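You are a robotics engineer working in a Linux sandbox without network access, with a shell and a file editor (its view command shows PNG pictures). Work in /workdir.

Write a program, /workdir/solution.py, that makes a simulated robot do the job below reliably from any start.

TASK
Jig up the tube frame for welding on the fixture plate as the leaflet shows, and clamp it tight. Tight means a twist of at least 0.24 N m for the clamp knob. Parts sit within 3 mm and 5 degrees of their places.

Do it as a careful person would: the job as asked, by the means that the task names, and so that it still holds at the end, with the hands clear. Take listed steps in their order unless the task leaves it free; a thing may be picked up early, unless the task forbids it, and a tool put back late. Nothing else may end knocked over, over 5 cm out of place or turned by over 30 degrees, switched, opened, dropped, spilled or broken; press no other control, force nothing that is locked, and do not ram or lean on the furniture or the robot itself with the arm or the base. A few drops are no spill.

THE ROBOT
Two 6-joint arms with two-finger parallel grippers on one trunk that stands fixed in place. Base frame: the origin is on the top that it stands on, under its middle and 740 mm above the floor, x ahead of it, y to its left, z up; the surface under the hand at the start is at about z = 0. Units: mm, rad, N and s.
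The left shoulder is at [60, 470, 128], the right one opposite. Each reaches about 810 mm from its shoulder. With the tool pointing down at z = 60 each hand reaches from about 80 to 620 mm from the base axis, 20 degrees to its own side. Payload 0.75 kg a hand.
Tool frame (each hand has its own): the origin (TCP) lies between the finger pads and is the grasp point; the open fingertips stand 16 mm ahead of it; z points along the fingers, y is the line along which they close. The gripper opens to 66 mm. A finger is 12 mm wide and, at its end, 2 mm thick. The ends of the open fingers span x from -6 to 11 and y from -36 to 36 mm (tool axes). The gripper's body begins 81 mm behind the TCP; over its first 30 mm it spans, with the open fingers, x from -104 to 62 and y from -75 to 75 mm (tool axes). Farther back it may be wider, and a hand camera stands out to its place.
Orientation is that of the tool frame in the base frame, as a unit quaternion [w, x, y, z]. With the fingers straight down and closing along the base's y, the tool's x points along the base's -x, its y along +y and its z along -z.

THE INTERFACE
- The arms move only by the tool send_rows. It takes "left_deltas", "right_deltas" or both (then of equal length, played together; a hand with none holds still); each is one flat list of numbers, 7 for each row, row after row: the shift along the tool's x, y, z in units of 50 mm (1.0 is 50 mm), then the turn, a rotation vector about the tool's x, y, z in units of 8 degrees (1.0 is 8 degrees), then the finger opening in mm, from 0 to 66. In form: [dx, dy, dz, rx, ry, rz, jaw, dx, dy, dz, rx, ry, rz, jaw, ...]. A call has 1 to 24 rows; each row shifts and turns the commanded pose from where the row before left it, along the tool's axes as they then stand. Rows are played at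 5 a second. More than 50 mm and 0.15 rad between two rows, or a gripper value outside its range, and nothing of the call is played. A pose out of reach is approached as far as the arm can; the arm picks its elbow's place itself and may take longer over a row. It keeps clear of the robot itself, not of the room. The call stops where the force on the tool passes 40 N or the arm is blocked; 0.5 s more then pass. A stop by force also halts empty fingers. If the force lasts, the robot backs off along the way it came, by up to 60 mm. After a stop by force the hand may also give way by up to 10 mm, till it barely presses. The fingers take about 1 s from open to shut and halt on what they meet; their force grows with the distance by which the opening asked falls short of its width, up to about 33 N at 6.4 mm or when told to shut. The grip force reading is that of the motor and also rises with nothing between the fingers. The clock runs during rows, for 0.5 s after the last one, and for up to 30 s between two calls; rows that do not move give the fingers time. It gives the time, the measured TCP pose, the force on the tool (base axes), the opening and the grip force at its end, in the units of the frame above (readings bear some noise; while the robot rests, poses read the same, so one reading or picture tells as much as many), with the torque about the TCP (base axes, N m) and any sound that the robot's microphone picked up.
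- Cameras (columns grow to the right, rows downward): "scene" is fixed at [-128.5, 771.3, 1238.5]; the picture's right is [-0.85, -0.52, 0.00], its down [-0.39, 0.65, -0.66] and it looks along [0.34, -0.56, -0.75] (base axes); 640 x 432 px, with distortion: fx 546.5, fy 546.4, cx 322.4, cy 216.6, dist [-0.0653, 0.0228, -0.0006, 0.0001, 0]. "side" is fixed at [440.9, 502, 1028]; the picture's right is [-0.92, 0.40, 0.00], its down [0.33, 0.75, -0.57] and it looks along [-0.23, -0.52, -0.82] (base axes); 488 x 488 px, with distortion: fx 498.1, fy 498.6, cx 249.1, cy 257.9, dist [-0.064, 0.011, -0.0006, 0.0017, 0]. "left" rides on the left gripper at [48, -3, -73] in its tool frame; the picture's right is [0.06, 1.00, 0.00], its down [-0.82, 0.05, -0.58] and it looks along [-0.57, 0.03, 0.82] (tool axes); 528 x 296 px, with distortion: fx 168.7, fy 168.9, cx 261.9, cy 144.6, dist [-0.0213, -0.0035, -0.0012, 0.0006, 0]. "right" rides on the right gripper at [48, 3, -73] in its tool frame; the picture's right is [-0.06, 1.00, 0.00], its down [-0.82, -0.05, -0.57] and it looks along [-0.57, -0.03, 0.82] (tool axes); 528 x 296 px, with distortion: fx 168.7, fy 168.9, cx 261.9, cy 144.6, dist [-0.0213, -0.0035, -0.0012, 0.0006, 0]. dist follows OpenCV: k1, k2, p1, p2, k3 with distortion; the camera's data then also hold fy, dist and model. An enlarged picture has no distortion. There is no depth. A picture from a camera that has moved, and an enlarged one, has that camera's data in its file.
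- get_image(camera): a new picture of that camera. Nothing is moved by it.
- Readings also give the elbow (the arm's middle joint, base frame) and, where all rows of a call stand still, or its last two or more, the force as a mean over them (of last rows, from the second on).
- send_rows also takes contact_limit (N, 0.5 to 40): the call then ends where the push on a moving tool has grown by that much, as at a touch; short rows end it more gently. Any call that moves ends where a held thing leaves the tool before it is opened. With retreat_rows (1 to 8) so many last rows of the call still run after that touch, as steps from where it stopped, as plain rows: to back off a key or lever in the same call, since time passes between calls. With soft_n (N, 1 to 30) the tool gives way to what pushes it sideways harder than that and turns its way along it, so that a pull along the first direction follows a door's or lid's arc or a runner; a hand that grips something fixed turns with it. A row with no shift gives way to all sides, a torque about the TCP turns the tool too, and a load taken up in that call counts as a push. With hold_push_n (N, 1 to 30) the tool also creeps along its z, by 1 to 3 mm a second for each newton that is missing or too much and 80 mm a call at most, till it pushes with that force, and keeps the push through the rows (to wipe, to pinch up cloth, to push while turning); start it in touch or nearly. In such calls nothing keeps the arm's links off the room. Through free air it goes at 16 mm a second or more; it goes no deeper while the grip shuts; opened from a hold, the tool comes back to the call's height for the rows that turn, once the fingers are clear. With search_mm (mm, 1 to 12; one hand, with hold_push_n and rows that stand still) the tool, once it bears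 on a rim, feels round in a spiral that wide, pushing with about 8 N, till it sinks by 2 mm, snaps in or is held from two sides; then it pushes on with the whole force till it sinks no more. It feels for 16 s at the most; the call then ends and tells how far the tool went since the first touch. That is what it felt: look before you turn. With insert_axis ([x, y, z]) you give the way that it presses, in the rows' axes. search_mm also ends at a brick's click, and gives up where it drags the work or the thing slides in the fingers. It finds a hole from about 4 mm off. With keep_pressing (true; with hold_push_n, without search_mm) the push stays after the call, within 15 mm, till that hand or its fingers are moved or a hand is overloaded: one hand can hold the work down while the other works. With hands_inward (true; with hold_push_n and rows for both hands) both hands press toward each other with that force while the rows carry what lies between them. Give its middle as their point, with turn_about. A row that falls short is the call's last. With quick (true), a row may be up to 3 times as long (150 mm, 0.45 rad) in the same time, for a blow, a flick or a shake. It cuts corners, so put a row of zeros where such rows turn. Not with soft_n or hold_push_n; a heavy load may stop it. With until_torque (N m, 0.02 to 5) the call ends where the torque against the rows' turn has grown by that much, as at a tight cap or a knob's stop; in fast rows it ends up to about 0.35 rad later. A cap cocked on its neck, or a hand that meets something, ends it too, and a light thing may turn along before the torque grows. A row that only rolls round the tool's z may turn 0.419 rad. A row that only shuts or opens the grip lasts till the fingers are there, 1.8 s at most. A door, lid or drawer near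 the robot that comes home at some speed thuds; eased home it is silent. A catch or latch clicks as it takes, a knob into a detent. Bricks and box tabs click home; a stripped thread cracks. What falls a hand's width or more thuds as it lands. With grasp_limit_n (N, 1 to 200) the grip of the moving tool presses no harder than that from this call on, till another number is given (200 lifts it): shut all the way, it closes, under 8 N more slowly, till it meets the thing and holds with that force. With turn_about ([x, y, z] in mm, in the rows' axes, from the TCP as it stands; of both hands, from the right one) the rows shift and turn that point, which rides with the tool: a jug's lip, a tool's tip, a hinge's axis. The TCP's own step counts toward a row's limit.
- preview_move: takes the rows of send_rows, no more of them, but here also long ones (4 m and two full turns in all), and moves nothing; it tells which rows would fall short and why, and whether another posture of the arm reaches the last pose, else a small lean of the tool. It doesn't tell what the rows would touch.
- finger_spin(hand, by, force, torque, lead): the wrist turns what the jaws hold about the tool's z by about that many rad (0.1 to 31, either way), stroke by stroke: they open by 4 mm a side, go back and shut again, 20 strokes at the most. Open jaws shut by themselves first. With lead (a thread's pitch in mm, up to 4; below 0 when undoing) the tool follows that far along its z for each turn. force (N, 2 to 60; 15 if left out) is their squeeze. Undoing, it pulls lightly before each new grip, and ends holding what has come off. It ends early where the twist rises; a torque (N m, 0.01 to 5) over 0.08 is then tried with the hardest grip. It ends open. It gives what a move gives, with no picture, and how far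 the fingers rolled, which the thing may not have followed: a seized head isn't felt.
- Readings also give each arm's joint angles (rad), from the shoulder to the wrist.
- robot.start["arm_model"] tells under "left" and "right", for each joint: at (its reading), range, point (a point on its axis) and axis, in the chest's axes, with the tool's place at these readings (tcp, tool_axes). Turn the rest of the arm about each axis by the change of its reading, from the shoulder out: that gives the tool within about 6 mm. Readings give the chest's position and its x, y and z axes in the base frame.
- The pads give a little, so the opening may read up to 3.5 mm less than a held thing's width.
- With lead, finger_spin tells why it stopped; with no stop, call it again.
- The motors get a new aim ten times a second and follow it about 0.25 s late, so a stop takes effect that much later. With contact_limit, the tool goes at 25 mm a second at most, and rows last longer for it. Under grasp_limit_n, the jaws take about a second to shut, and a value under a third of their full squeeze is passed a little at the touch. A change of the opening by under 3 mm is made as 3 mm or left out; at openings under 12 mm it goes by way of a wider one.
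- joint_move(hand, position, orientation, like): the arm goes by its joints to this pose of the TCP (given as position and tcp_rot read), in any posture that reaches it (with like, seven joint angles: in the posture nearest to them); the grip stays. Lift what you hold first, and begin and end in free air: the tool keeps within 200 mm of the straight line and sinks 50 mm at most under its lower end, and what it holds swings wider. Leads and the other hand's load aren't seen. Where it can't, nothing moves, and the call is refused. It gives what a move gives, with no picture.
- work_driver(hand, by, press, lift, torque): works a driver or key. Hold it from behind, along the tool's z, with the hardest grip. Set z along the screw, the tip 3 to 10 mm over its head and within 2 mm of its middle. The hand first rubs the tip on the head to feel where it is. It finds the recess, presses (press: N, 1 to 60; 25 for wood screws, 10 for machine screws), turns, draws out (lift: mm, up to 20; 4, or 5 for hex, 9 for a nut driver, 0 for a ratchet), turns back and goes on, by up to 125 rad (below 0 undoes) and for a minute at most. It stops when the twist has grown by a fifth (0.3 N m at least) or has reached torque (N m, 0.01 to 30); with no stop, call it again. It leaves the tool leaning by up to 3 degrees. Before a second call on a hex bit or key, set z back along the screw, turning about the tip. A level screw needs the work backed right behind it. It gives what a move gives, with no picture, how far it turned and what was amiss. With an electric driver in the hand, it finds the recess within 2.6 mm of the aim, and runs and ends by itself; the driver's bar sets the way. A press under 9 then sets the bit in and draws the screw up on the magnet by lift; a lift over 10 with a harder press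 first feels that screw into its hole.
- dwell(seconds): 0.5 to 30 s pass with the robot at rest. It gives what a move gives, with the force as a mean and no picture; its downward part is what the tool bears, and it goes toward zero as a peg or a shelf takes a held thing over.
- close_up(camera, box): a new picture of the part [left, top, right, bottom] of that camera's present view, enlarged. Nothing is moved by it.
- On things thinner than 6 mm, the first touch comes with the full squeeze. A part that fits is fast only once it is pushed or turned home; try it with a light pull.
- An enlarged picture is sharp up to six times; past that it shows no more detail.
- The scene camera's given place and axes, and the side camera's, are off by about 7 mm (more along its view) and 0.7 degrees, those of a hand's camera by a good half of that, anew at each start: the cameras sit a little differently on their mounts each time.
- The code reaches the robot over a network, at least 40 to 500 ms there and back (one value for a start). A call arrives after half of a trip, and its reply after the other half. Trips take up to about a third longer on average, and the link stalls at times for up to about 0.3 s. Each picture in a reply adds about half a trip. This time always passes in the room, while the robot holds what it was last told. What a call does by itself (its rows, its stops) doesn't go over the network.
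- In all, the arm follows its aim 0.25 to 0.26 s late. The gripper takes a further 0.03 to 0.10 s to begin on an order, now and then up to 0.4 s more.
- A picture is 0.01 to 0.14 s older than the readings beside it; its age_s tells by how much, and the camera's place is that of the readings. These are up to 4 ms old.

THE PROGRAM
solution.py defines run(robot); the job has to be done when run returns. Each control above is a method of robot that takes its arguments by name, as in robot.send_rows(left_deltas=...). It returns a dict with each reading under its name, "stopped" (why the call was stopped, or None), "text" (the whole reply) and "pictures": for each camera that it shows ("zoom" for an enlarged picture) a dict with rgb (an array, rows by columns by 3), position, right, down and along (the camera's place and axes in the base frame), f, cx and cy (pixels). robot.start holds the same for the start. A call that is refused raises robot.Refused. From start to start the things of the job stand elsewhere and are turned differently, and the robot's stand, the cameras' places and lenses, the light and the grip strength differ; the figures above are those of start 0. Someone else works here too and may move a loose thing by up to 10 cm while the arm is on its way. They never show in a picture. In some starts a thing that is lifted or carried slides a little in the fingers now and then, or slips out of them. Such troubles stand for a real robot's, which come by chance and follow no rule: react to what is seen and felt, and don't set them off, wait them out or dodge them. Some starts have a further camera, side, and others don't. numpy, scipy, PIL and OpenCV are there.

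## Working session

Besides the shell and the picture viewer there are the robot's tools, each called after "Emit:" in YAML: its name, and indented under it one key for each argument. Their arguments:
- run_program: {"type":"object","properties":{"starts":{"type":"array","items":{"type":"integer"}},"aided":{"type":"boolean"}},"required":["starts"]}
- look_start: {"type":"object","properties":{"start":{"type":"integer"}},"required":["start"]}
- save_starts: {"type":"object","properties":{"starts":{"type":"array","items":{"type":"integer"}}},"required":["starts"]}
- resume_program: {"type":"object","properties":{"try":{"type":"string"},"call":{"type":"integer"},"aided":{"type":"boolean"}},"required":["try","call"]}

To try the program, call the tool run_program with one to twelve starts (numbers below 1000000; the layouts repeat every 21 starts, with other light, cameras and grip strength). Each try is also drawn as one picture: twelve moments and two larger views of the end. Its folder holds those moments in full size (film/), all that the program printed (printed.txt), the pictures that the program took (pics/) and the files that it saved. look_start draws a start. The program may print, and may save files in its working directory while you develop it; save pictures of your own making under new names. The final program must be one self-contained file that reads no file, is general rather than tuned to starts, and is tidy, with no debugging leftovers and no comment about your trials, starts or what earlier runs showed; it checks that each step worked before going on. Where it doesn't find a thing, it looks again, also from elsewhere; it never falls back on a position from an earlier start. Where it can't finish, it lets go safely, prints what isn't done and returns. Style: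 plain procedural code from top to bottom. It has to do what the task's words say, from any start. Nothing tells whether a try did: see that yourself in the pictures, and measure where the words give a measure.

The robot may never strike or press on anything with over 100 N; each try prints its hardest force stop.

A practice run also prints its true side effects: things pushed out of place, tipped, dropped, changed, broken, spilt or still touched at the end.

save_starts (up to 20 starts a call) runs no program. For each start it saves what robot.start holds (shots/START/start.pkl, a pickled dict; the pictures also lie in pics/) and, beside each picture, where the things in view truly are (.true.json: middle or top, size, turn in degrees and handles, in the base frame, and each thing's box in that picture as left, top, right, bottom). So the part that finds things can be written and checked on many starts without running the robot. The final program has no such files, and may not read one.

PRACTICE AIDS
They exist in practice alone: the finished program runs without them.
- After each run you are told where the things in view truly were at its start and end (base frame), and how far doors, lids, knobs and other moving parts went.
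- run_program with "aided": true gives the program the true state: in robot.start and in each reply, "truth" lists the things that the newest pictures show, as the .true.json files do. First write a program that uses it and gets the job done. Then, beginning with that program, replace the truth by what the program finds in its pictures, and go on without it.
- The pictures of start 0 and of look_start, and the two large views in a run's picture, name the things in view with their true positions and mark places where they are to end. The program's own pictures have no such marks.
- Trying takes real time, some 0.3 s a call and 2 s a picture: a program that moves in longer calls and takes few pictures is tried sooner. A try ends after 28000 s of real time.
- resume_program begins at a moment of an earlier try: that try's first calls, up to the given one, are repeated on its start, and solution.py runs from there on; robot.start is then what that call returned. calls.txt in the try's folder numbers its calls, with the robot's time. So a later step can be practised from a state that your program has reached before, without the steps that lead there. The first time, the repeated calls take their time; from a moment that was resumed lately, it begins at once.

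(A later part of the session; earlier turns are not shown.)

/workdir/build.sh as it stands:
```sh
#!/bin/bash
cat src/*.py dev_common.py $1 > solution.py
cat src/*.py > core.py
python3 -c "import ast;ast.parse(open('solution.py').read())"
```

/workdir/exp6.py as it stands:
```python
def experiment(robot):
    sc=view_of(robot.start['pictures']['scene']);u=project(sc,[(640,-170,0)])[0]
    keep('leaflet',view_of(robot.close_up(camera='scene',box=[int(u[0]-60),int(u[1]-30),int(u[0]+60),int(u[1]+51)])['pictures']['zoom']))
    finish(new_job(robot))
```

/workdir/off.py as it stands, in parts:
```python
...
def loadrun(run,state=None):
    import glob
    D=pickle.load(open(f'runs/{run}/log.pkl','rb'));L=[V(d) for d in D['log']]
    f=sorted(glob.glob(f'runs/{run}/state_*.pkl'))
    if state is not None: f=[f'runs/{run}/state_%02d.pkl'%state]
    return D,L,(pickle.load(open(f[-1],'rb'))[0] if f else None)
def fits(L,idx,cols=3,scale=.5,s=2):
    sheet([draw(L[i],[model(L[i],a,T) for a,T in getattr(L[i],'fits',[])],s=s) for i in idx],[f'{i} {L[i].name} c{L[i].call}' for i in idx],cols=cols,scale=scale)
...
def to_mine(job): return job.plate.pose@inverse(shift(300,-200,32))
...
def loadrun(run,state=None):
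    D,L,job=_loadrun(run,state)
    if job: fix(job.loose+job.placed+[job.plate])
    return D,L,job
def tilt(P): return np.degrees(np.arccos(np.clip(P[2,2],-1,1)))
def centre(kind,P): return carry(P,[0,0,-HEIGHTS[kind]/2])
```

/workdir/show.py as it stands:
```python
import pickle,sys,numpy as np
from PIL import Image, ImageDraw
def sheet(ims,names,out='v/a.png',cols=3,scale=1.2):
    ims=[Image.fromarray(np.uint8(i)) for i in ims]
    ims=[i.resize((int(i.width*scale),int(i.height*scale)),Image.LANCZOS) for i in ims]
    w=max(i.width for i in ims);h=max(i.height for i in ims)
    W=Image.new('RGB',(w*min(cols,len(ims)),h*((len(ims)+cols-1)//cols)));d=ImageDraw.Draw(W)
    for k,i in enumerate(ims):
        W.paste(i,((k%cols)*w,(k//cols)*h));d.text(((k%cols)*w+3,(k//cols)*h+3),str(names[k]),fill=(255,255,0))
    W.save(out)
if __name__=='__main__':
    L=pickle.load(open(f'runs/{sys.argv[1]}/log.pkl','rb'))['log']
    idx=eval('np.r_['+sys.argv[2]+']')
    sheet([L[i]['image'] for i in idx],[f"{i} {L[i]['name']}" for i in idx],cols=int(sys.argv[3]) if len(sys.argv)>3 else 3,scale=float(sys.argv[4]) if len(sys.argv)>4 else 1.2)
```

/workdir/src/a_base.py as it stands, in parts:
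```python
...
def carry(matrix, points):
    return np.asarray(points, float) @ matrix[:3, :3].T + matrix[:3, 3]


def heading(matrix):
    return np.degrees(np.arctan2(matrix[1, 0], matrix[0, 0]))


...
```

```bash
sleep 100; cat /tmp/a1.txt /tmp/a2.txt; pgrep -f an16.py
```

```text
3 >250,0,0>250,0,0>250,0,0 s86p-20 k-90p-35 k-119p-35 7s
4  s90p12 s90p12>250,0,0>250,0,0>250,0,0 s-89p20 k-90p-35 k-90p-35 7s
5  s90p11 s90p11>250,0,0>250,0,0>250,0,0 s92p-20 k-90p-35 k-90p-35 7s
6  s90p20 s90p20 l0p-20>250,0,0>250,0,0>250,0,0 s-89p20 k-90p-35 k-90p-35 9s
7 >250,0,0>250,0,0>250,0,0 s-86p20 k-90p-35 k-90p-35 7s
8  s89p12 s89p12>250,0,0>250,0,0>250,0,0 k-90p-35 k-120p-35 7s
9  s90p12 s90p12>250,0,0>250,0,0>250,0,0 k-90p-35 k-90p-35 7s
11 >250,0,0 Ls-1p10>250,0,0>250,0,0 s-84p20 k-90p-35 k-90p-35 6s
12 >250,0,0>250,0,0>250,0,0 s-84p20 k-90p-35 k-90p-35 6s
13 >250,0,0>250,0,0>250,0,0 k-90p-35 k-90p-35 7s
14  s90p12 s90p12>250,0,0>250,0,0>250,0,0 s-80p20 k-90p-35 k-90p-35 9s
15  s90p12 s90p12>250,0,0>250,0,0>250,0,0 s-81p20 k-90p-35 NONEknob[ 201. -526.] 69s
16 >250,0,0>250,0,0>250,0,0 s-86p20 k-90p-35 k-90p-35 6s
17 >250,0,0>250,0,0>250,0,0 s90p-20 k-90p-35 k-90p-35 6s
18  s90p12 s90p12 Ls6p10>250,0,0>250,0,0>250,0,0 s-89p20 k-90p-35 k-90p-35 5s
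19 >250,0,0>250,0,0>250,0,0 s-87p20 k-90p-35 k-90p-35 6s
```

```bash
cd /workdir && ./build.sh exp6.py && grep -i "knob" runs/023_start15/notes.txt | grep -E "grasp|TROUBLE"
```

```text
338 grasp knob [0.8 -0.1 0.3] [-0.1 1.2 -0.6 -0.0 -0.1 0.3] 34.7 pitch 35 yaw -90
```

Emit:
run_program:
  starts: [3,8,15,14]
  aided: true

```text
start 3: the program ran to its end; ended at 1257 s after 813 calls; force stops 0; side effects: none; picture: runs/028_start3/film.png
truly, at the start (base frame, mm): round stop middle [374.0, -400.0, 23.0], turned -88.0 degrees; round stop middle [376.0, -457.0, 23.0], turned -88.0 degrees; round stop middle [377.0, -514.0, 23.0], turned -88.0 degrees; round stop middle [429.0, -398.0, 23.0], turned -88.0 degrees; round stop middle [431.0, -455.0, 23.0], turned -88.0 degrees; round stop middle [432.0, -512.0, 23.0], turned -88.0 degrees; fence bar middle [254.0, -403.0, 20.0], turned -88.0 degrees; fence bar middle [256.0, -460.0, 20.0], turned -88.0 degrees; long tube middle [289.0, -3.0, 13.0], turned 1.0 degrees; long tube middle [286.0, 58.0, 13.0], turned -3.0 degrees; short tube middle [207.0, 113.0, 13.0], turned 3.0 degrees; short tube middle [408.0, 136.0, 13.0], turned 22.0 degrees; short tube middle [276.0, 206.0, 13.0], turned 3.0 degrees; clamp strap middle [444.0, -21.0, 5.0], turned -94.0 degrees; clamp strap middle [479.0, -271.0, 5.0], turned -92.0 degrees; clamp knob middle [212.0, -524.0, 41.0], turned -88.0 degrees
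truly, at the end (base frame, mm): round stop middle [200.0, -125.0, 35.0], turned -87.0 degrees; round stop middle [250.0, -175.0, 35.0], turned -88.0 degrees; round stop middle [200.0, -275.0, 35.0], turned -87.0 degrees; round stop middle [400.0, -125.0, 35.0], turned -87.0 degrees; round stop middle [350.0, -225.0, 35.0], turned -91.0 degrees; round stop middle [400.0, -275.0, 35.0], turned -97.0 degrees; fence bar middle [300.0, -75.0, 32.0], turned -90.0 degrees; fence bar middle [300.0, -325.0, 32.0], turned -90.0 degrees; long tube middle [376.0, -199.0, 45.0], turned -90.0 degrees; long tube middle [224.0, -199.0, 45.0], turned -90.0 degrees; short tube middle [302.0, -99.0, 45.0], turned 0.0 degrees; short tube middle [301.0, -301.0, 45.0], turned 0.0 degrees; short tube middle [301.0, -199.0, 45.0], turned 0.0 degrees; clamp strap middle [300.0, -125.0, 62.0], turned 0.0 degrees; clamp strap middle [301.0, -275.0, 62.0], turned 180.0 degrees; clamp knob middle [300.0, -125.0, 60.0], turned -114.0 degrees
Mishap: the long tube does not go into its place.
Mishap: stopped in row 11 (right hand): the force on the tool changed by as much as was asked; the commanded pose now lies on the row's line, as far along as the tool got.
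The frame is jigged up and clamped.

start 8: the program ran to its end; ended at 1110 s after 687 calls; force stops 0; side effects: none; picture: runs/028_start8/film.png
truly, at the start (base frame, mm): round stop middle [385.0, -423.0, 23.0], turned -93.0 degrees; round stop middle [382.0, -480.0, 23.0], turned -93.0 degrees; round stop middle [380.0, -536.0, 23.0], turned -93.0 degrees; round stop middle [440.0, -425.0, 23.0], turned -93.0 degrees; round stop middle [437.0, -482.0, 23.0], turned -93.0 degrees; round stop middle [434.0, -539.0, 23.0], turned -93.0 degrees; fence bar middle [265.0, -417.0, 20.0], turned -93.0 degrees; fence bar middle [262.0, -474.0, 20.0], turned -93.0 degrees; long tube middle [187.0, -11.0, 13.0], turned 6.0 degrees; long tube middle [242.0, 45.0, 13.0], turned -2.0 degrees; short tube middle [197.0, 115.0, 13.0], turned 5.0 degrees; short tube middle [403.0, 121.0, 13.0], turned -26.0 degrees; short tube middle [320.0, 211.0, 13.0], turned -8.0 degrees; clamp strap middle [459.0, -52.0, 5.0], turned -82.0 degrees; clamp strap middle [468.0, -264.0, 5.0], turned -84.0 degrees; clamp knob middle [214.0, -535.0, 41.0], turned -93.0 degrees
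truly, at the end (base frame, mm): round stop middle [400.0, -125.0, 35.0], turned -93.0 degrees; round stop middle [250.0, -175.0, 35.0], turned -93.0 degrees; round stop middle [400.0, -275.0, 35.0], turned -94.0 degrees; round stop middle [200.0, -125.0, 35.0], turned -93.0 degrees; round stop middle [350.0, -225.0, 35.0], turned -95.0 degrees; round stop middle [200.0, -275.0, 35.0], turned -93.0 degrees; fence bar middle [300.0, -75.0, 32.0], turned -90.0 degrees; fence bar middle [300.0, -325.0, 32.0], turned -90.0 degrees; long tube middle [376.0, -200.0, 45.0], turned 90.0 degrees; long tube middle [224.0, -199.0, 45.0], turned -90.0 degrees; short tube middle [298.0, -301.0, 45.0], turned 0.0 degrees; short tube middle [299.0, -100.0, 45.0], turned 0.0 degrees; short tube middle [299.0, -201.0, 45.0], turned 1.0 degrees; clamp strap middle [299.0, -275.0, 62.0], turned -180.0 degrees; clamp strap middle [300.0, -125.0, 62.0], turned -180.0 degrees; clamp knob middle [300.0, -275.0, 60.0], turned -87.0 degrees
Mishap: the strap is not where it was.
The frame is jigged up and clamped.

start 15: the program ran to its end; ended at 1706 s after 919 calls; force stops 0; side effects: none; picture: runs/028_start15/film.png
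truly, at the start (base frame, mm): round stop middle [375.0, -418.0, 23.0], turned -94.0 degrees; round stop middle [371.0, -475.0, 23.0], turned -94.0 degrees; round stop middle [366.0, -532.0, 23.0], turned -94.0 degrees; round stop middle [430.0, -422.0, 23.0], turned -94.0 degrees; round stop middle [425.0, -479.0, 23.0], turned -94.0 degrees; round stop middle [421.0, -536.0, 23.0], turned -94.0 degrees; fence bar middle [255.0, -409.0, 20.0], turned -94.0 degrees; fence bar middle [251.0, -466.0, 20.0], turned -94.0 degrees; long tube middle [278.0, -4.0, 13.0], turned 7.0 degrees; long tube middle [280.0, 61.0, 13.0], turned -1.0 degrees; short tube middle [222.0, 121.0, 13.0], turned 1.0 degrees; short tube middle [389.0, 133.0, 13.0], turned 27.0 degrees; short tube middle [169.0, 176.0, 13.0], turned 2.0 degrees; clamp strap middle [475.0, -49.0, 5.0], turned -81.0 degrees; clamp strap middle [495.0, -296.0, 5.0], turned -89.0 degrees; clamp knob middle [201.0, -526.0, 41.0], turned -94.0 degrees
truly, at the end (base frame, mm): round stop middle [400.0, -125.0, 35.0], turned -95.0 degrees; round stop middle [250.0, -175.0, 35.0], turned -95.0 degrees; round stop middle [400.0, -275.0, 35.0], turned -95.0 degrees; round stop middle [200.0, -125.0, 35.0], turned -94.0 degrees; round stop middle [350.0, -225.0, 35.0], turned -100.0 degrees; round stop middle [200.0, -275.0, 35.0], turned -94.0 degrees; fence bar middle [300.0, -75.0, 32.0], turned -90.0 degrees; fence bar middle [300.0, -325.0, 32.0], turned -90.0 degrees; long tube middle [376.0, -200.0, 45.0], turned 90.0 degrees; long tube middle [224.0, -201.0, 45.0], turned -90.0 degrees; short tube middle [302.0, -199.0, 45.0], turned 0.0 degrees; short tube middle [301.0, -299.0, 45.0], turned 0.0 degrees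; short tube middle [301.0, -99.0, 45.0], turned 0.0 degrees; clamp strap middle [300.0, -125.0, 62.0], turned 180.0 degrees; clamp strap middle [301.0, -274.0, 62.0], turned 180.0 degrees; clamp knob middle [300.0, -275.0, 60.0], turned -179.0 degrees
Mishap: the knob does not go into its place.
Mishap: the knob does not go into its place.
Mishap: no knob was found.
The frame is jigged up and clamped.

start 14: the program ran to its end; ended at 1013 s after 677 calls; force stops 0; side effects: none; picture: runs/028_start14/film.png
truly, at the start (base frame, mm): round stop middle [412.0, -417.0, 23.0], turned -89.0 degrees; round stop middle [414.0, -474.0, 23.0], turned -89.0 degrees; round stop middle [415.0, -531.0, 23.0], turned -89.0 degrees; round stop middle [467.0, -416.0, 23.0], turned -89.0 degrees; round stop middle [469.0, -473.0, 23.0], turned -89.0 degrees; round stop middle [470.0, -530.0, 23.0], turned -89.0 degrees; fence bar middle [292.0, -420.0, 20.0], turned -89.0 degrees; fence bar middle [294.0, -477.0, 20.0], turned -89.0 degrees; long tube middle [225.0, -3.0, 13.0], turned -4.0 degrees; long tube middle [287.0, 54.0, 13.0], turned 2.0 degrees; short tube middle [217.0, 120.0, 13.0], turned -1.0 degrees; short tube middle [402.0, 139.0, 13.0], turned -29.0 degrees; short tube middle [224.0, 196.0, 13.0], turned -6.0 degrees; clamp strap middle [486.0, -59.0, 5.0], turned -80.0 degrees; clamp strap middle [479.0, -258.0, 5.0], turned -101.0 degrees; clamp knob middle [250.0, -541.0, 41.0], turned -89.0 degrees
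truly, at the end (base frame, mm): round stop middle [400.0, -125.0, 35.0], turned -89.0 degrees; round stop middle [350.0, -225.0, 35.0], turned -89.0 degrees; round stop middle [400.0, -275.0, 35.0], turned -89.0 degrees; round stop middle [200.0, -125.0, 35.0], turned -89.0 degrees; round stop middle [250.0, -175.0, 35.0], turned -88.0 degrees; round stop middle [200.0, -275.0, 35.0], turned -89.0 degrees; fence bar middle [300.0, -75.0, 32.0], turned -90.0 degrees; fence bar middle [300.0, -325.0, 32.0], turned -90.0 degrees; long tube middle [376.0, -201.0, 45.0], turned -90.0 degrees; long tube middle [225.0, -199.0, 45.0], turned 90.0 degrees; short tube middle [301.0, -300.0, 45.0], turned 0.0 degrees; short tube middle [299.0, -200.0, 45.0], turned 1.0 degrees; short tube middle [301.0, -99.0, 45.0], turned 0.0 degrees; clamp strap middle [300.0, -125.0, 62.0], turned 0.0 degrees; clamp strap middle [300.0, -275.0, 62.0], turned -180.0 degrees; clamp knob middle [300.0, -275.0, 60.0], turned -107.0 degrees
16 found
Mishap: the strap is not where it was.
The frame is jigged up and clamped.
```

```bash
cd /workdir; grep -n -E "FAIL|TROUBLE|STATE|SLID" runs/028_start3/notes.txt | cut -c1-200; echo; grep -n -E "FAIL|TROUBLE|STATE 1[4-9]|STATE 5|SLID" runs/028_start15/notes.txt | cut -c1-200
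```

```text
1:23 STATE 0 call 48
19:45 STATE 1 call 77
33:63 STATE 2 call 105
51:84 STATE 3 call 133
67:100 SLID stop sh0.96 n68 #49 [-0.8 -0.4 -1.3 -0.0 6.4 0.0] / 0.51 0.96
77:110 STATE 4 call 168
91:127 STATE 5 call 192
105:144 STATE 6 call 216
121:163 STATE 7 call 246
135:179 STATE 8 call 272
171:211 SLID long tube sh0.69 n69 #90 [0.6 -0.2 0.9 0.0 7.4 0.3] / 0.50 0.69
182:220 SLID long tube sh0.56 n57 #92 [0.4 0.1 1.1 0.0 8.9 0.3] / 0.38 0.56
194:230 SLID long tube sh0.52 n53 #94 [0.1 -0.0 1.7 0.0 11.0 0.0] / 0.39 0.52
206:240 SLID long tube sh0.56 n58 #96 [-0.1 -0.2 -0.4 -0.1 11.7 -0.2] / 0.43 0.56
233:264 FAIL long tube the long tube does not go into its place call 376
234:264 STATE 50 call 376
235:265 TROUBLE right stopped in row 11 (right hand): the force on the tool changed by as much as was asked; the [382.2 -191.5 66.5] 24.5 rows 13 [0.1 2.2 -0.4] [2.4 -2.2 -1.6] time: 571.3 left_positi
236:268 FAIL long tube stopped in row 11 (right hand): the force on the tool changed by as much as was  call 384
237:268 STATE 51 call 384
249:295 SLID long tube sh0.94 n92 #112 [0.1 -1.1 -0.3 -0.0 0.1 0.5] / 0.42 0.94
262:307 STATE 9 call 444
283:330 STATE 10 call 474
294:352 SLID short tube sh0.85 n79 #131 [-2.0 -0.2 3.5 -0.0 0.2 0.1] / 0.52 0.85
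305:363 STATE 11 call 517
326:396 STATE 12 call 560
337:420 SLID short tube sh0.87 n82 #151 [2.1 0.1 1.9 0.0 -2.3 0.3] / 0.71 0.87
350:433 STATE 13 call 610
364:450 STATE 14 call 634
376:466 STATE 15 call 657
403:524 STATE 16 call 735

71:106 STATE 5 call 169
91:130 SLID fence sh0.88 n119 #68 [0.1 -0.4 3.8 -0.0 0.7 -0.2] / 0.52 0.88
138:187 SLID long tube sh0.97 n103 #89 [-0.3 0.3 4.1 0.0 -2.0 -0.5] / 0.75 0.97
163:225 SLID short tube sh0.88 n89 #99 [-1.3 -0.4 0.1 0.0 4.9 -0.3] / 0.44 0.88
230:324 STATE 14 call 466
244:341 STATE 15 call 490
250:350 SLID knob sh0.83 n148 #140 [0.6 -0.0 -0.8 -0.2 0.5 0.3] / 0.69 0.83
271:400 STATE 16 call 569
278:409 SLID knob sh0.62 n61 #155 [0.2 -0.2 -1.3 0.0 8.6 -0.0] / 0.44 0.62
334:442 FAIL knob the knob does not go into its place call 654
335:442 STATE 50 call 654
396:491 FAIL knob the knob does not go into its place call 732
397:491 STATE 51 call 732
403:524 FAIL knob no knob was found call 791
404:524 STATE 52 call 791
```

```bash
cd /workdir && sed -n 135,262p runs/028_start3/notes.txt | cut -c1-150
```

```text
179 STATE 8 call 272
180 examine long tube sh0.90 n254 #81
184 grasp long tube [1.6 -1.8 0.0] [-2.2 -1.0 -2.5 0.2 -0.1 0.4] 24.5 pitch 0 yaw 2
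184 grip long tube sh0.41 n41 #82 [-0.0 0.5 -0.0 -0.0 -0.0 0.1] / 0.41 0.41
187 bring long tube [1.3 0.8 -0.3 1.3 0.2 -0.9] 1.9
187 trim plate sh0.94 n58 #83 [0.1 0.0 0.5 -0.0 -0.0 0.0]
187 grip long tube sh0.33 n34 #84 [0.0 0.3 -0.0 0.0 -0.0 -0.1] / 0.33 0.42
188 bring long tube [-1.0 -0.6 0.5 -1.0 -0.5 0.3] 4.2
189 bring long tube [1.8 -0.1 0.7 1.8 0.1 0.8] 3.7
190 bring long tube [0.8 2.4 -0.5 0.8 -0.4 -0.1] -1.5
191 bring long tube [-0.3 -3.8 -0.5 -0.3 -2.3 -0.2] 4.4
192 bring long tube [2.2 -1.0 -2.3 2.2 -2.2 -1.1] -4.5
193 bring long tube [-0.7 1.0 4.6 -0.7 -0.4 3.3] 4.3
194 wiggle long tube [-3.5 2.0 4.3 -3.6 -0.2 3.1] 7.8
195 bring long tube [4.3 -0.5 -4.3 4.3 -2.2 -1.7] -5.6
195 trim plate sh0.94 n60 #85 [-0.1 0.0 -0.0 -0.0 -0.0 0.0]
195 grip long tube sh0.44 n47 #86 [-0.0 -0.8 -0.1 -0.0 0.0 -0.1] / 0.44 0.47
196 bring long tube [-0.7 -0.5 -2.2 -0.7 0.1 -1.7] 1.2
197 bring long tube [-0.1 -0.9 -1.4 -0.1 -0.5 -0.4] 2.2
198 bring long tube [-0.3 -0.6 -0.3 -0.3 -1.0 -0.1] -2.4
199 bring long tube [0.3 -0.1 -0.3 0.3 -1.2 0.1] 4.2
200 bring long tube [0.6 0.1 -0.5 0.6 -0.8 -0.9] -1.8
201 bring long tube [-0.8 1.5 4.6 -0.8 -0.0 3.4] 1.6
202 wiggle long tube [-3.6 3.3 4.6 -3.7 0.6 3.2] 6.8
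203 bring long tube [1.5 0.6 -2.9 1.5 -0.3 -1.4] -4.6
203 trim plate sh0.98 n59 #87 [-0.0 -0.1 0.1 -0.0 -0.0 0.0]
203 grip long tube sh0.53 n52 #88 [-0.0 -0.7 0.2 -0.0 -0.1 0.2] / 0.53 0.42
204 bring long tube [-0.5 0.1 -0.1 -0.5 0.2 -0.2] 4.0
205 bring long tube [0.0 -0.1 0.5 0.0 0.7 0.3] 4.2
206 bring long tube [-1.9 -0.0 1.4 -1.9 -0.7 0.1] -3.7
207 bring long tube [0.5 -1.3 -0.0 0.5 -0.6 -0.3] 1.9
208 bring long tube [1.4 0.5 -0.8 1.4 0.1 -1.1] -4.4
209 bring long tube [-0.5 2.0 5.2 -0.5 0.5 2.8] 1.2
210 wiggle long tube [-3.4 3.0 5.0 -3.4 0.8 2.8] 5.6
211 bring long tube [1.1 -2.1 -1.3 1.1 -1.5 -0.8] -3.0
211 trim plate sh0.98 n62 #89 [0.2 -0.1 -0.2 -0.0 -0.0 -0.0]
211 SLID long tube sh0.69 n69 #90 [0.6 -0.2 0.9 0.0 7.4 0.3] / 0.50 0.69
212 bring long tube [1.9 0.1 1.6 1.9 -0.2 2.4] -1.4
213 bring long tube [0.3 -0.2 1.6 0.3 -0.1 0.2] 3.6
214 bring long tube [0.3 0.6 1.9 0.3 0.0 0.8] -1.9
215 bring long tube [-0.3 0.7 3.6 -0.3 0.4 2.2] 4.7
216 wiggle long tube [3.2 -1.4 -5.4 3.2 0.5 -3.7] -2.2
217 bring long tube [-0.0 0.6 -2.0 -0.0 0.5 -1.6] -5.8
218 bring long tube [0.2 2.2 4.0 0.2 0.6 2.0] 0.1
219 wiggle long tube [-3.2 2.2 3.9 -3.2 0.8 1.8] 5.6
220 bring long tube [0.6 -0.5 -2.1 0.5 -0.3 -0.8] -4.9
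220 trim plate sh1.00 n65 #91 [-0.4 0.3 0.0 -0.0 -0.0 0.0]
220 SLID long tube sh0.56 n57 #92 [0.4 0.1 1.1 0.0 8.9 0.3] / 0.38 0.56
221 bring long tube [0.3 0.4 2.4 0.3 0.6 2.0] -1.2
222 bring long tube [-0.3 -0.1 3.1 -0.3 -0.2 2.7] 3.9
223 wiggle long tube [1.3 -2.4 -4.5 1.3 -2.1 -4.7] -1.4
224 bring long tube [2.7 0.8 -2.0 2.7 -0.9 -1.2] -3.8
225 bring long tube [0.3 -0.8 2.1 0.3 -0.8 0.9] 4.2
226 bring long tube [0.9 1.2 0.9 0.9 0.0 0.0] -4.6
227 bring long tube [0.0 3.1 2.4 0.0 0.5 0.7] 0.6
228 bring long tube [0.2 4.3 6.6 0.1 0.8 3.6] 7.2
229 wiggle long tube [-3.5 5.0 6.7 -3.6 1.7 2.9] 3.9
230 bring long tube [2.5 0.1 -1.0 2.5 -0.2 -1.4] -5.1
230 trim plate sh0.96 n55 #93 [0.4 0.3 0.0 -0.0 -0.0 0.0]
230 SLID long tube sh0.52 n53 #94 [0.1 -0.0 1.7 0.0 11.0 0.0] / 0.39 0.52
231 bring long tube [0.4 1.0 1.7 0.4 0.6 1.5] -1.6
232 bring long tube [0.5 1.5 2.8 0.5 0.8 2.6] 4.8
233 wiggle long tube [2.4 -0.3 -4.7 2.4 -1.2 -4.0] -1.2
234 bring long tube [1.1 1.4 -0.4 1.1 0.2 -0.7] -6.3
235 bring long tube [-0.0 2.2 4.2 -0.0 1.1 3.7] 5.5
236 wiggle long tube [2.3 -1.9 -4.6 2.3 -1.9 -3.5] 0.4
237 bring long tube [0.7 1.1 -1.1 0.7 1.5 -0.5] -9.4
238 bring long tube [-0.3 5.8 8.5 -0.3 3.0 6.1] 6.5
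239 wiggle long tube [-3.1 7.3 8.8 -3.1 5.9 5.3] 5.1
240 bring long tube [-1.4 -0.4 -2.1 -1.4 0.1 -1.5] -5.4
240 trim plate sh1.00 n41 #95 [-0.0 -0.0 0.0 0.0 0.0 -0.0]
240 SLID long tube sh0.56 n58 #96 [-0.1 -0.2 -0.4 -0.1 11.7 -0.2] / 0.43 0.56
241 bring long tube [0.3 1.7 1.2 0.3 1.7 0.9] 2.3
242 bring long tube [1.5 2.5 -1.5 1.5 1.2 -0.3] -8.4
243 bring long tube [1.2 2.2 0.6 1.2 0.4 1.3] 2.0
244 bring long tube [1.3 2.4 -1.6 1.3 0.7 0.0] -9.1
245 bring long tube [0.4 0.2 0.3 0.4 0.3 0.6] 2.8
246 bring long tube [-0.2 1.5 2.6 -0.2 0.7 2.2] 4.3
247 bring long tube [-0.5 1.3 2.0 -0.5 0.3 0.9] 0.8
248 bring long tube [-0.5 2.3 1.3 -0.5 1.0 0.2] 4.2
249 bring long tube [0.7 1.6 -1.2 0.7 1.5 -0.2] -5.4
250 bring long tube [0.3 3.9 3.0 0.3 1.9 1.8] 4.9
251 bring long tube [-0.3 4.8 7.2 -0.3 1.6 4.1] 12.6
252 wiggle long tube [-2.8 5.2 7.8 -2.8 1.1 3.4] 10.9
253 bring long tube [-0.2 1.4 -0.1 -0.2 0.8 0.7] -6.5
253 trim plate sh1.00 n74 #97 [0.3 0.5 -0.2 -0.0 -0.0 -0.0]
253 grip long tube sh0.43 n44 #98 [-0.1 0.4 -0.1 -0.1 -0.0 -0.3] / 0.43 0.48
254 bring long tube [1.3 2.3 -0.2 1.3 1.2 -0.5] 1.2
255 bring long tube [0.5 0.7 -2.0 0.5 -0.5 -0.8] -8.4
256 bring long tube [1.0 -0.9 -0.5 1.0 -2.1 0.4] 2.1
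257 bring long tube [2.5 0.6 -3.5 2.5 0.2 -2.0] -9.5
258 bring long tube [1.9 0.4 -1.7 1.9 0.1 -1.1] 0.7
259 bring long tube [-0.4 1.4 -1.2 -0.4 0.6 -0.8] 1.3
260 bring long tube [1.6 0.6 -0.0 1.6 -0.6 -0.2] -7.1
261 bring long tube [-0.3 2.7 3.1 -0.3 1.9 1.9] 5.1
262 bring long tube [-1.6 2.1 1.9 -1.6 2.3 1.3] 3.6
263 bring long tube [-2.5 4.4 7.8 -2.5 1.8 5.2] 9.0
264 wiggle long tube [-4.8 5.7 8.3 -4.9 4.2 4.9] 7.7
264 FAIL long tube the long tube does not go into its place call 376
264 STATE 50 call 376
265 TROUBLE right stopped in row 11 (right hand): the force on the tool changed by as much as was asked; the [382.2 -191.5 66.5] 24.5 rows 13 [0.1 2.2
268 FAIL long tube stopped in row 11 (right hand): the force on the tool changed by as much as was  call 384
268 STATE 51 call 384
273 pin long tube sh0.71 n386 #104 [382.1 -219.1 49.9] [4.3 0.2 56.8] -100.8
275 examine long tube sh0.76 n213 #106
280 grasp long tube [0.4 1.9 -0.4] [1.5 -0.1 0.0 0.1 0.2 0.2] 24.5 pitch 0 yaw -101
280 grip long tube sh0.73 n78 #107 [0.0 -0.1 0.1 -0.0 0.0 0.1] / 0.73 0.73
283 bring long tube [0.1 -0.0 -1.1 0.1 -1.1 -2.1] 1.7
284 bring long tube [0.1 -0.6 3.1 0.1 0.9 2.6] 13.4
288 examine long tube sh0.81 n236 #109
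292 grasp long tube [-0.8 0.1 -0.8] [0.3 0.2 0.5 -0.2 0.2 0.2] 24.5 pitch 0 yaw 1
292 grip long tube sh0.87 n87 #110 [0.1 0.9 0.3 0.0 0.2 0.4] / 0.87 0.87
295 bring long tube [-0.0 -1.4 -0.9 -0.0 -1.3 -1.1] 2.6
295 trim plate sh0.96 n71 #111 [-0.0 0.2 0.6 -0.0 -0.0 0.0]
295 SLID long tube sh0.94 n92 #112 [0.1 -1.1 -0.3 -0.0 0.1 0.5] / 0.42 0.94
296 bring long tube [1.1 -1.0 -0.8 1.1 0.1 0.1] 2.0
297 bring long tube [-0.5 -0.7 1.1 -0.5 -0.5 0.3] 4.8
298 bring long tube [0.2 0.1 1.1 0.2 -0.1 1.0] -2.6
299 bring long tube [1.0 -1.3 -0.6 1.0 -1.2 -0.1] 1.5
300 bring long tube [-2.1 -0.6 -1.4 -2.1 -1.4 -2.6] -4.7
301 bring long tube [-0.4 -0.3 1.5 -0.4 -0.2 0.3] -3.4
302 bring long tube [-0.0 1.1 4.1 -0.0 0.3 2.7] 2.6
302 seated long tube [0.1 0.5 0.9 0.3 0.3 -0.2]
306 trim plate sh0.85 n152 #113 [0.0 0.2 0.4 -0.1 0.0 0.0]
306 measure long tube sh1.00 n180 #114 [-1.5 0.8 -0.0 -0.1 -0.2 0.3] [75.8 1.5 25.0]
307 trim plate sh0.90 n177 #115 [0.3 0.0 0.2 -0.1 -0.2 -0.0]
307 measure long tube sh0.93 n168 #116 [-2.0 0.5 0.1 -0.0 -0.2 0.2] [75.5 2.0 25.1]
307 STATE 9 call 444
```

```bash
cd /workdir && sed -n '271,334p;396,440p' runs/028_start15/notes.txt | cut -c1-130; cat off.py
```

```text
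400 STATE 16 call 569
401 examine knob sh0.57 n77 #150
402 examine knob sh0.38 n48 #152
406 grasp knob [0.3 0.8 0.3] [-0.5 0.6 -1.0 0.1 -0.3 0.1] 34.7 pitch 26 yaw 30
406 grip knob sh0.44 n43 #153 [0.3 -0.9 0.1 -0.0 0.0 0.0] / 0.44 0.44
409 bring knob [-0.4 -1.3 -0.1 -0.4 -1.3 -0.1] 3.8
409 trim plate sh0.98 n48 #154 [0.3 0.7 -0.2 0.0 -0.0 -0.1]
409 SLID knob sh0.62 n61 #155 [0.2 -0.2 -1.3 0.0 8.6 -0.0] / 0.44 0.62
409 strap knob sh0.97 n31 #155 [0.0 -0.2 -0.0 -0.0 -0.0 0.0]
410 bring knob [-0.8 -1.7 -0.2 -0.8 -1.7 -0.2] 4.4
411 bring knob [-1.2 -0.3 -3.7 -1.2 -0.3 -3.7] -6.0
412 bring knob [0.6 -0.2 0.4 0.6 -0.2 0.4] 4.3
413 bring knob [0.5 -0.2 4.9 0.5 -0.2 4.9] 18.6
414 bring knob [-2.1 -2.0 -2.4 -2.1 -2.0 -2.4] -5.6
414 trim plate sh0.95 n58 #156 [-0.2 -0.1 0.3 -0.0 -0.0 0.0]
414 grip knob sh0.61 n60 #157 [-0.3 -0.2 -0.2 0.0 0.0 -0.0] / 0.61 0.62
414 strap knob sh0.96 n27 #157 [0.0 0.1 0.0 0.0 -0.0 0.0]
415 bring knob [-0.2 -0.9 1.1 -0.2 -0.9 1.1] 4.1
416 bring knob [-0.1 -0.9 4.5 -0.1 -0.9 4.5] 19.3
417 bring knob [-1.1 0.4 -1.7 -1.1 0.4 -1.7] -6.4
417 trim plate sh0.95 n59 #158 [-0.1 0.0 0.2 -0.0 -0.0 0.0]
417 grip knob sh0.66 n65 #159 [0.5 0.4 -0.3 0.0 -0.0 -0.0] / 0.66 0.63
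417 strap knob sh0.96 n27 #159 [0.0 0.1 0.0 0.0 -0.0 0.0]
418 bring knob [-0.8 -2.1 0.5 -0.8 -2.1 0.5] 3.6
419 bring knob [-0.9 -0.0 -1.3 -0.9 -0.0 -1.3] -6.1
420 bring knob [-0.4 -0.8 -0.2 -0.4 -0.8 -0.2] 4.1
421 bring knob [0.0 -0.8 4.8 0.0 -0.8 4.8] 19.5
422 bring knob [0.5 0.7 -1.1 0.5 0.7 -1.1] -7.2
422 trim plate sh0.95 n61 #160 [0.2 0.2 -0.1 -0.0 -0.1 0.0]
422 grip knob sh0.64 n63 #161 [-0.4 -0.2 -0.1 -0.0 0.0 0.0] / 0.64 0.63
422 strap knob sh0.97 n28 #161 [-0.0 -0.1 -0.0 -0.0 -0.0 -0.1]
423 bring knob [0.7 -0.3 0.4 0.7 -0.3 0.4] 4.0
424 bring knob [0.6 -0.3 5.0 0.6 -0.3 5.0] 19.0
425 bring knob [-1.0 -1.3 -0.0 -1.0 -1.3 -0.0] -5.1
425 trim plate sh0.97 n64 #162 [0.1 -0.1 0.1 -0.0 -0.0 -0.0]
425 grip knob sh0.35 n35 #163 [0.1 -0.0 -0.1 0.0 0.0 0.0] / 0.35 0.44
425 strap knob sh0.96 n27 #163 [0.0 0.0 -0.0 -0.0 -0.0 -0.0]
426 bring knob [-0.2 -0.2 0.1 -0.2 -0.2 0.1] 3.4
427 bring knob [-0.1 -0.4 4.9 -0.1 -0.4 4.9] 20.6
428 bring knob [0.4 -0.4 -0.3 0.4 -0.4 -0.3] -7.0
428 trim plate sh0.97 n63 #164 [0.0 0.2 0.2 -0.0 -0.0 0.0]
428 grip knob sh0.41 n40 #165 [0.1 0.1 -0.1 0.0 0.0 0.0] / 0.41 0.48
428 strap knob sh0.93 n27 #165 [-0.0 -0.2 -0.0 -0.0 -0.0 -0.0]
429 bring knob [0.2 -0.2 -0.4 0.2 -0.2 -0.4] 9.3
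430 bring knob [0.2 -0.2 4.8 0.2 -0.2 4.8] 17.8
431 bring knob [-0.2 0.2 -0.5 -0.2 0.2 -0.5] -6.4
431 trim plate sh0.95 n61 #166 [-0.3 -0.1 0.1 -0.0 -0.0 0.0]
431 grip knob sh0.42 n41 #167 [0.2 -0.0 -0.2 0.0 0.0 0.0] / 0.42 0.44
431 strap knob sh0.97 n28 #167 [-0.0 0.1 -0.0 -0.0 -0.0 0.0]
432 bring knob [-0.1 -1.2 0.3 -0.1 -1.2 0.3] 3.4
433 bring knob [0.1 -0.0 -0.5 0.1 -0.0 -0.5] -6.7
434 bring knob [-0.9 -2.6 0.2 -0.9 -2.6 0.2] 4.3
435 bring knob [0.2 0.5 0.1 0.2 0.5 0.1] -5.6
436 bring knob [-0.1 -0.8 0.0 -0.1 -0.8 0.0] 4.1
437 bring knob [0.0 -0.8 4.8 0.0 -0.8 4.8] 20.9
438 bring knob [-1.2 -1.3 0.0 -1.2 -1.3 0.0] -6.1
438 trim plate sh0.98 n65 #168 [0.1 -0.1 -0.0 0.0 -0.0 0.0]
438 grip knob sh0.42 n41 #169 [-0.1 -0.1 -0.1 0.0 0.0 0.0] / 0.42 0.45
438 strap knob sh0.93 n27 #169 [-0.0 0.0 -0.0 -0.0 -0.0 -0.1]
439 bring knob [-0.3 1.9 -0.3 -0.3 1.9 -0.3] 11.7
440 bring knob [0.1 -1.4 -0.7 0.1 -1.4 -0.7] -7.1
441 bring knob [-0.0 -0.5 0.4 -0.0 -0.5 0.4] 4.2
442 bring knob [0.9 -1.1 5.0 0.9 -1.1 5.0] 19.9
442 FAIL knob the knob does not go into its place call 654
491 FAIL knob the knob does not go into its place call 732
491 STATE 51 call 732
494 bring knob [-4.3 1.1 -0.9 -4.3 1.1 -0.9] 1.2
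495 bring knob [-9.0 0.2 -0.4 -9.0 0.2 -0.4] 4.8
499 trim plate sh0.90 n103 #197 [0.1 0.4 0.5 -0.1 -0.0 0.0]
499 measure strap sh0.99 n171 #198 [-0.1 0.6 1.3 0.0 0.0 -0.1] [-0.1 -74.4 36.3]
503 pin knob sh0.37 n233 #202 [411.1 33.0 18.9] [-43.2 34.1 14.8] -108.1
524 FAIL knob no knob was found call 791
524 STATE 52 call 791
548 pin knob sh0.50 n317 #240 [411.1 33.9 17.2] [-53.5 14.5 13.2] -132.3
549 examine knob sh0.44 n55 #242
555 grasp knob [0.8 0.5 0.6] [-0.8 -0.1 0.1 0.0 -0.0 0.1] 33.9 pitch 18 yaw -1
555 grip knob sh0.54 n54 #243 [0.3 -0.7 0.2 0.0 0.0 0.0] / 0.54 0.54
558 bring knob [-0.2 0.4 -0.7 -0.2 0.4 -0.7] 3.6
558 trim plate sh0.96 n86 #244 [0.3 1.2 0.3 0.0 -0.0 0.0]
558 grip knob sh0.50 n50 #245 [-0.4 -0.5 0.4 -0.0 0.0 0.0] / 0.50 0.49
558 strap knob sh0.93 n28 #245 [0.0 -0.1 0.0 -0.0 -0.0 -0.0]
559 bring knob [0.7 0.2 -0.2 0.7 0.2 -0.2] 3.5
560 bring knob [-0.3 0.3 0.1 -0.3 0.3 0.1] 3.4
561 bring knob [-0.6 0.1 -0.4 -0.6 0.1 -0.4] 3.8
562 bring knob [-0.4 -0.5 -0.6 -0.4 -0.5 -0.6] 2.9
563 bring knob [-0.7 -0.6 0.6 -0.7 -0.6 0.6] 2.6
564 bring knob [0.7 0.7 3.1 0.7 0.7 3.1] 16.8
564 seated knob [0.4 0.5 0.6 0.2 -0.3 -0.2]
568 trim plate sh0.98 n121 #246 [0.4 1.3 0.5 -0.0 -0.1 0.1]
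568 measure knob sh0.45 n57 #247 [0.5 0.1 0.5 -0.1 -0.2 0.3] [-0.4 -75.2 68.5]
572 measure knob sh0.63 n75 #248 [-0.2 1.0 0.0 0.3 0.2 -0.2] [-0.0 -76.2 68.0]
577 measure knob sh0.61 n75 #249 [0.0 0.1 -0.8 -0.3 -0.2 -0.7] [-0.0 -76.1 67.2]
582 measure knob sh0.63 n78 #250 [0.0 -0.0 -1.1 -0.4 -0.2 44.3] [0.0 -76.1 66.1]
587 measure knob sh0.57 n70 #251 [-0.1 -0.2 -0.9 -0.3 -0.2 29.9] [-0.1 -76.3 65.2]
592 measure knob sh0.65 n77 #252 [-0.0 0.0 -1.1 -0.2 -0.3 14.3] [-0.1 -76.2 64.1]
597 measure knob sh0.61 n75 #253 [0.0 0.2 -1.0 -0.3 -0.3 -2.2] [-0.1 -76.0 63.1]
601 twist knob 0.9 0.33 33.9
602 twist knob 1.0 0.43 33.9
import pickle,sys,time
from core import *
from show import sheet
np.set_printoptions(suppress=True,linewidth=200,precision=2)
def V(d,old=False):
    v=SimpleNamespace(**d);v.image=(v.image.astype(np.float32)/255)**2.2
    if old: v.middle=v.middle-.5
    return v
def rgb(v): return np.uint8(np.round(np.clip(v.image,0,1)**(1/2.2)*255))
def d6(T): return six_of(T)*[1,1,1,57.3,57.3,57.3]
def draw(v,items,s=2,fingers=False):
    im=cv2.resize(rgb(v),None,fx=s,fy=s,interpolation=cv2.INTER_CUBIC)
    if fingers:
        H,W=v.image.shape[:2];g=np.stack(np.meshgrid(np.arange(0,W,3),np.arange(0,H,3)),-1).reshape(-1,2)
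        K=np.array([[v.focal[0],0,v.middle[0]],[0,v.focal[1],v.middle[1]],[0,0,1]])
        n=cv2.undistortPoints(g[:,None].astype(float),K,v.lens)[:,0]
        ok=visible(v,carry(v.pose,np.c_[n,np.ones(len(n))]*300),[])
        for u in g[~ok]: im[u[1]*s,u[0]*s]=(255,0,255)
    for pts,col in items:
        for u in (project(v,pts)+.5)*s-.5 if len(pts) else []:
            if np.isfinite(u).all() and abs(u).max()<1e4: cv2.circle(im,(int(u[0]*16),int(u[1]*16)),14,col,-1,cv2.LINE_AA,4)
    return im
def model(v,kind,T,others=(),col=(0,255,0)):
    return carry(T,edges_in_view(v,kind,T,others)[:,:3]),col
def calib007(run,verbose=False):
    D=pickle.load(open(f'runs/{run}/log.pkl','rb'));arm=make_arm(SimpleNamespace(start=D['extra']),'right')
    L=[V(d,True) for d in D['log'] if d['name']!='scene']
    v=locate_view(arm,L[0]);P=spot_plate(v);plate=thing('plate',shift(*P[:2,3],PLATE_TOP)@turn(z=heading(P)))
    sight_plate(arm,plate,v,P,doubt=3)
    for v in L[1:20]:
        t=time.time();locate_view(arm,v);ok=sight_plate(arm,plate,v,plate.pose,doubt=12)
        if verbose: print(v.name,ok,d6(inverse(plate.pose)@v.pose@arm.sightings[-1][2]),round(time.time()-t,2))
    x,y,z,yaw=arm.calibration[STAND];plate.pose=inverse(nudge([x,y,0,0,0,yaw]))@plate.pose;arm.calibration[STAND]=[0,0,z,0]
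    for v in L: locate_view(arm,v)
    return D,arm,plate,L
KIND={'round stop':'stop','fence bar':'fence','clamp strap':'strap','clamp knob':'knob','long tube':'long tube','short tube':'short tube'}
def truth_things(T):
    T=T['things'] if isinstance(T,dict) else T
    return [thing(KIND[t['name']],shift(*t['centre'][:2],t['foot_top_z'][1])@turn(z=t['yaw']+(90 if t['name']=='fence bar' else 0))) for t in T if t['name'] in KIND]
def load(run): return pickle.load(open(f'v/{run}.pkl','rb'))
def load010(s):
    D=pickle.load(open(f'runs/010_start{s}/log.pkl','rb'));arms={n:make_arm(SimpleNamespace(start=D['extra']),n) for n in ('right','left')}
    for n in arms: arms[n].calibration=D['more'][n].copy()
    x,y,z,yaw=arms['right'].calibration[STAND];G=inverse(nudge([x,y,0,0,0,yaw]));plate=thing('plate',G@D['more']['plate'])
    for a in arms.values(): a.trim=G
    L=[V(d) for d in D['log']]
    for v in L: locate_view(arms[v.arm],v)
    for n,a in arms.items():
        c=[]
        for v in L:
            if v.arm==n and v.name[:3]=='cal':
                p=carry(plate.pose,[(x,y,0) for x in range(-75,76,50) for y in range(-100,101,50)]);p=p[visible(v,p,[])]
                if len(p): c+=list(np.log(sample(cv2.blur(v.image,(7,7)),project(v,p)[None])[0]))
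        c=np.array(c);a.white=np.median(c-c[:,1:2],axis=0)
    for v in L: v.white=arms[v.arm].white
    return D,arms,plate,L,truth_things(D['extra']['truth'])
def loadrun(run,state=None):
    import glob
    D=pickle.load(open(f'runs/{run}/log.pkl','rb'));L=[V(d) for d in D['log']]
    f=sorted(glob.glob(f'runs/{run}/state_*.pkl'))
    if state is not None: f=[f'runs/{run}/state_%02d.pkl'%state]
    return D,L,(pickle.load(open(f[-1],'rb'))[0] if f else None)
def fits(L,idx,cols=3,scale=.5,s=2):
    sheet([draw(L[i],[model(L[i],a,T) for a,T in getattr(L[i],'fits',[])],s=s) for i in idx],[f'{i} {L[i].name} c{L[i].call}' for i in idx],cols=cols,scale=scale)
def track(L,name,near,tol=15):
    last=None
    for i,v in enumerate(L):
        for t in getattr(v,'truth',None) or []:
            if t['name']==name and np.hypot(t['centre'][0]-near[0],t['centre'][1]-near[1])<tol:
                c=(t['centre'],t['yaw'],t['tilt'])
                if c!=last: print('#%d c%d'%(i,v.call),v.name,*c)
                last=c
def to_mine(job): return job.plate.pose@inverse(shift(300,-200,32))
def fix(things):
    for t in things: t.solids=SHAPES[t.kind].solids
    return things
_loadrun=loadrun
def loadrun(run,state=None):
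    D,L,job=_loadrun(run,state)
    if job: fix(job.loose+job.placed+[job.plate])
    return D,L,job
def tilt(P): return np.degrees(np.arccos(np.clip(P[2,2],-1,1)))
def centre(kind,P): return carry(P,[0,0,-HEIGHTS[kind]/2])
```

```bash
cd /workdir && cat > an34.py <<'E'
from off import *
D,L,job=loadrun('028_start3',8)
M=to_mine(job)
for i in range(81,99):
    v=L[i]
    for t in v.truth or []:
        if t['name']=='long tube':
            c=carry(M,t['centre'])
            f=[centre(k,T) for k,T in getattr(v,'fits',[]) if k=='long tube']
            if f and np.linalg.norm(f[-1]-c)<20:
                T=[T for k,T in v.fits if k=='long tube'][-1]
                print(i,v.call,'true',c,t['yaw'],t['tilt'],'fit-true',f[-1]-c,'%.1f %.1f'%(heading(T),tilt(T)))
fits(L,[82,84,86,90,110,112],cols=2,scale=.75)
E
python3 an34.py
```

```text
81 180 true [284.36   2.49  13.  ] 1.0 0 fit-true [-1.24 -0.42 -0.76] 1.8 0.0
```

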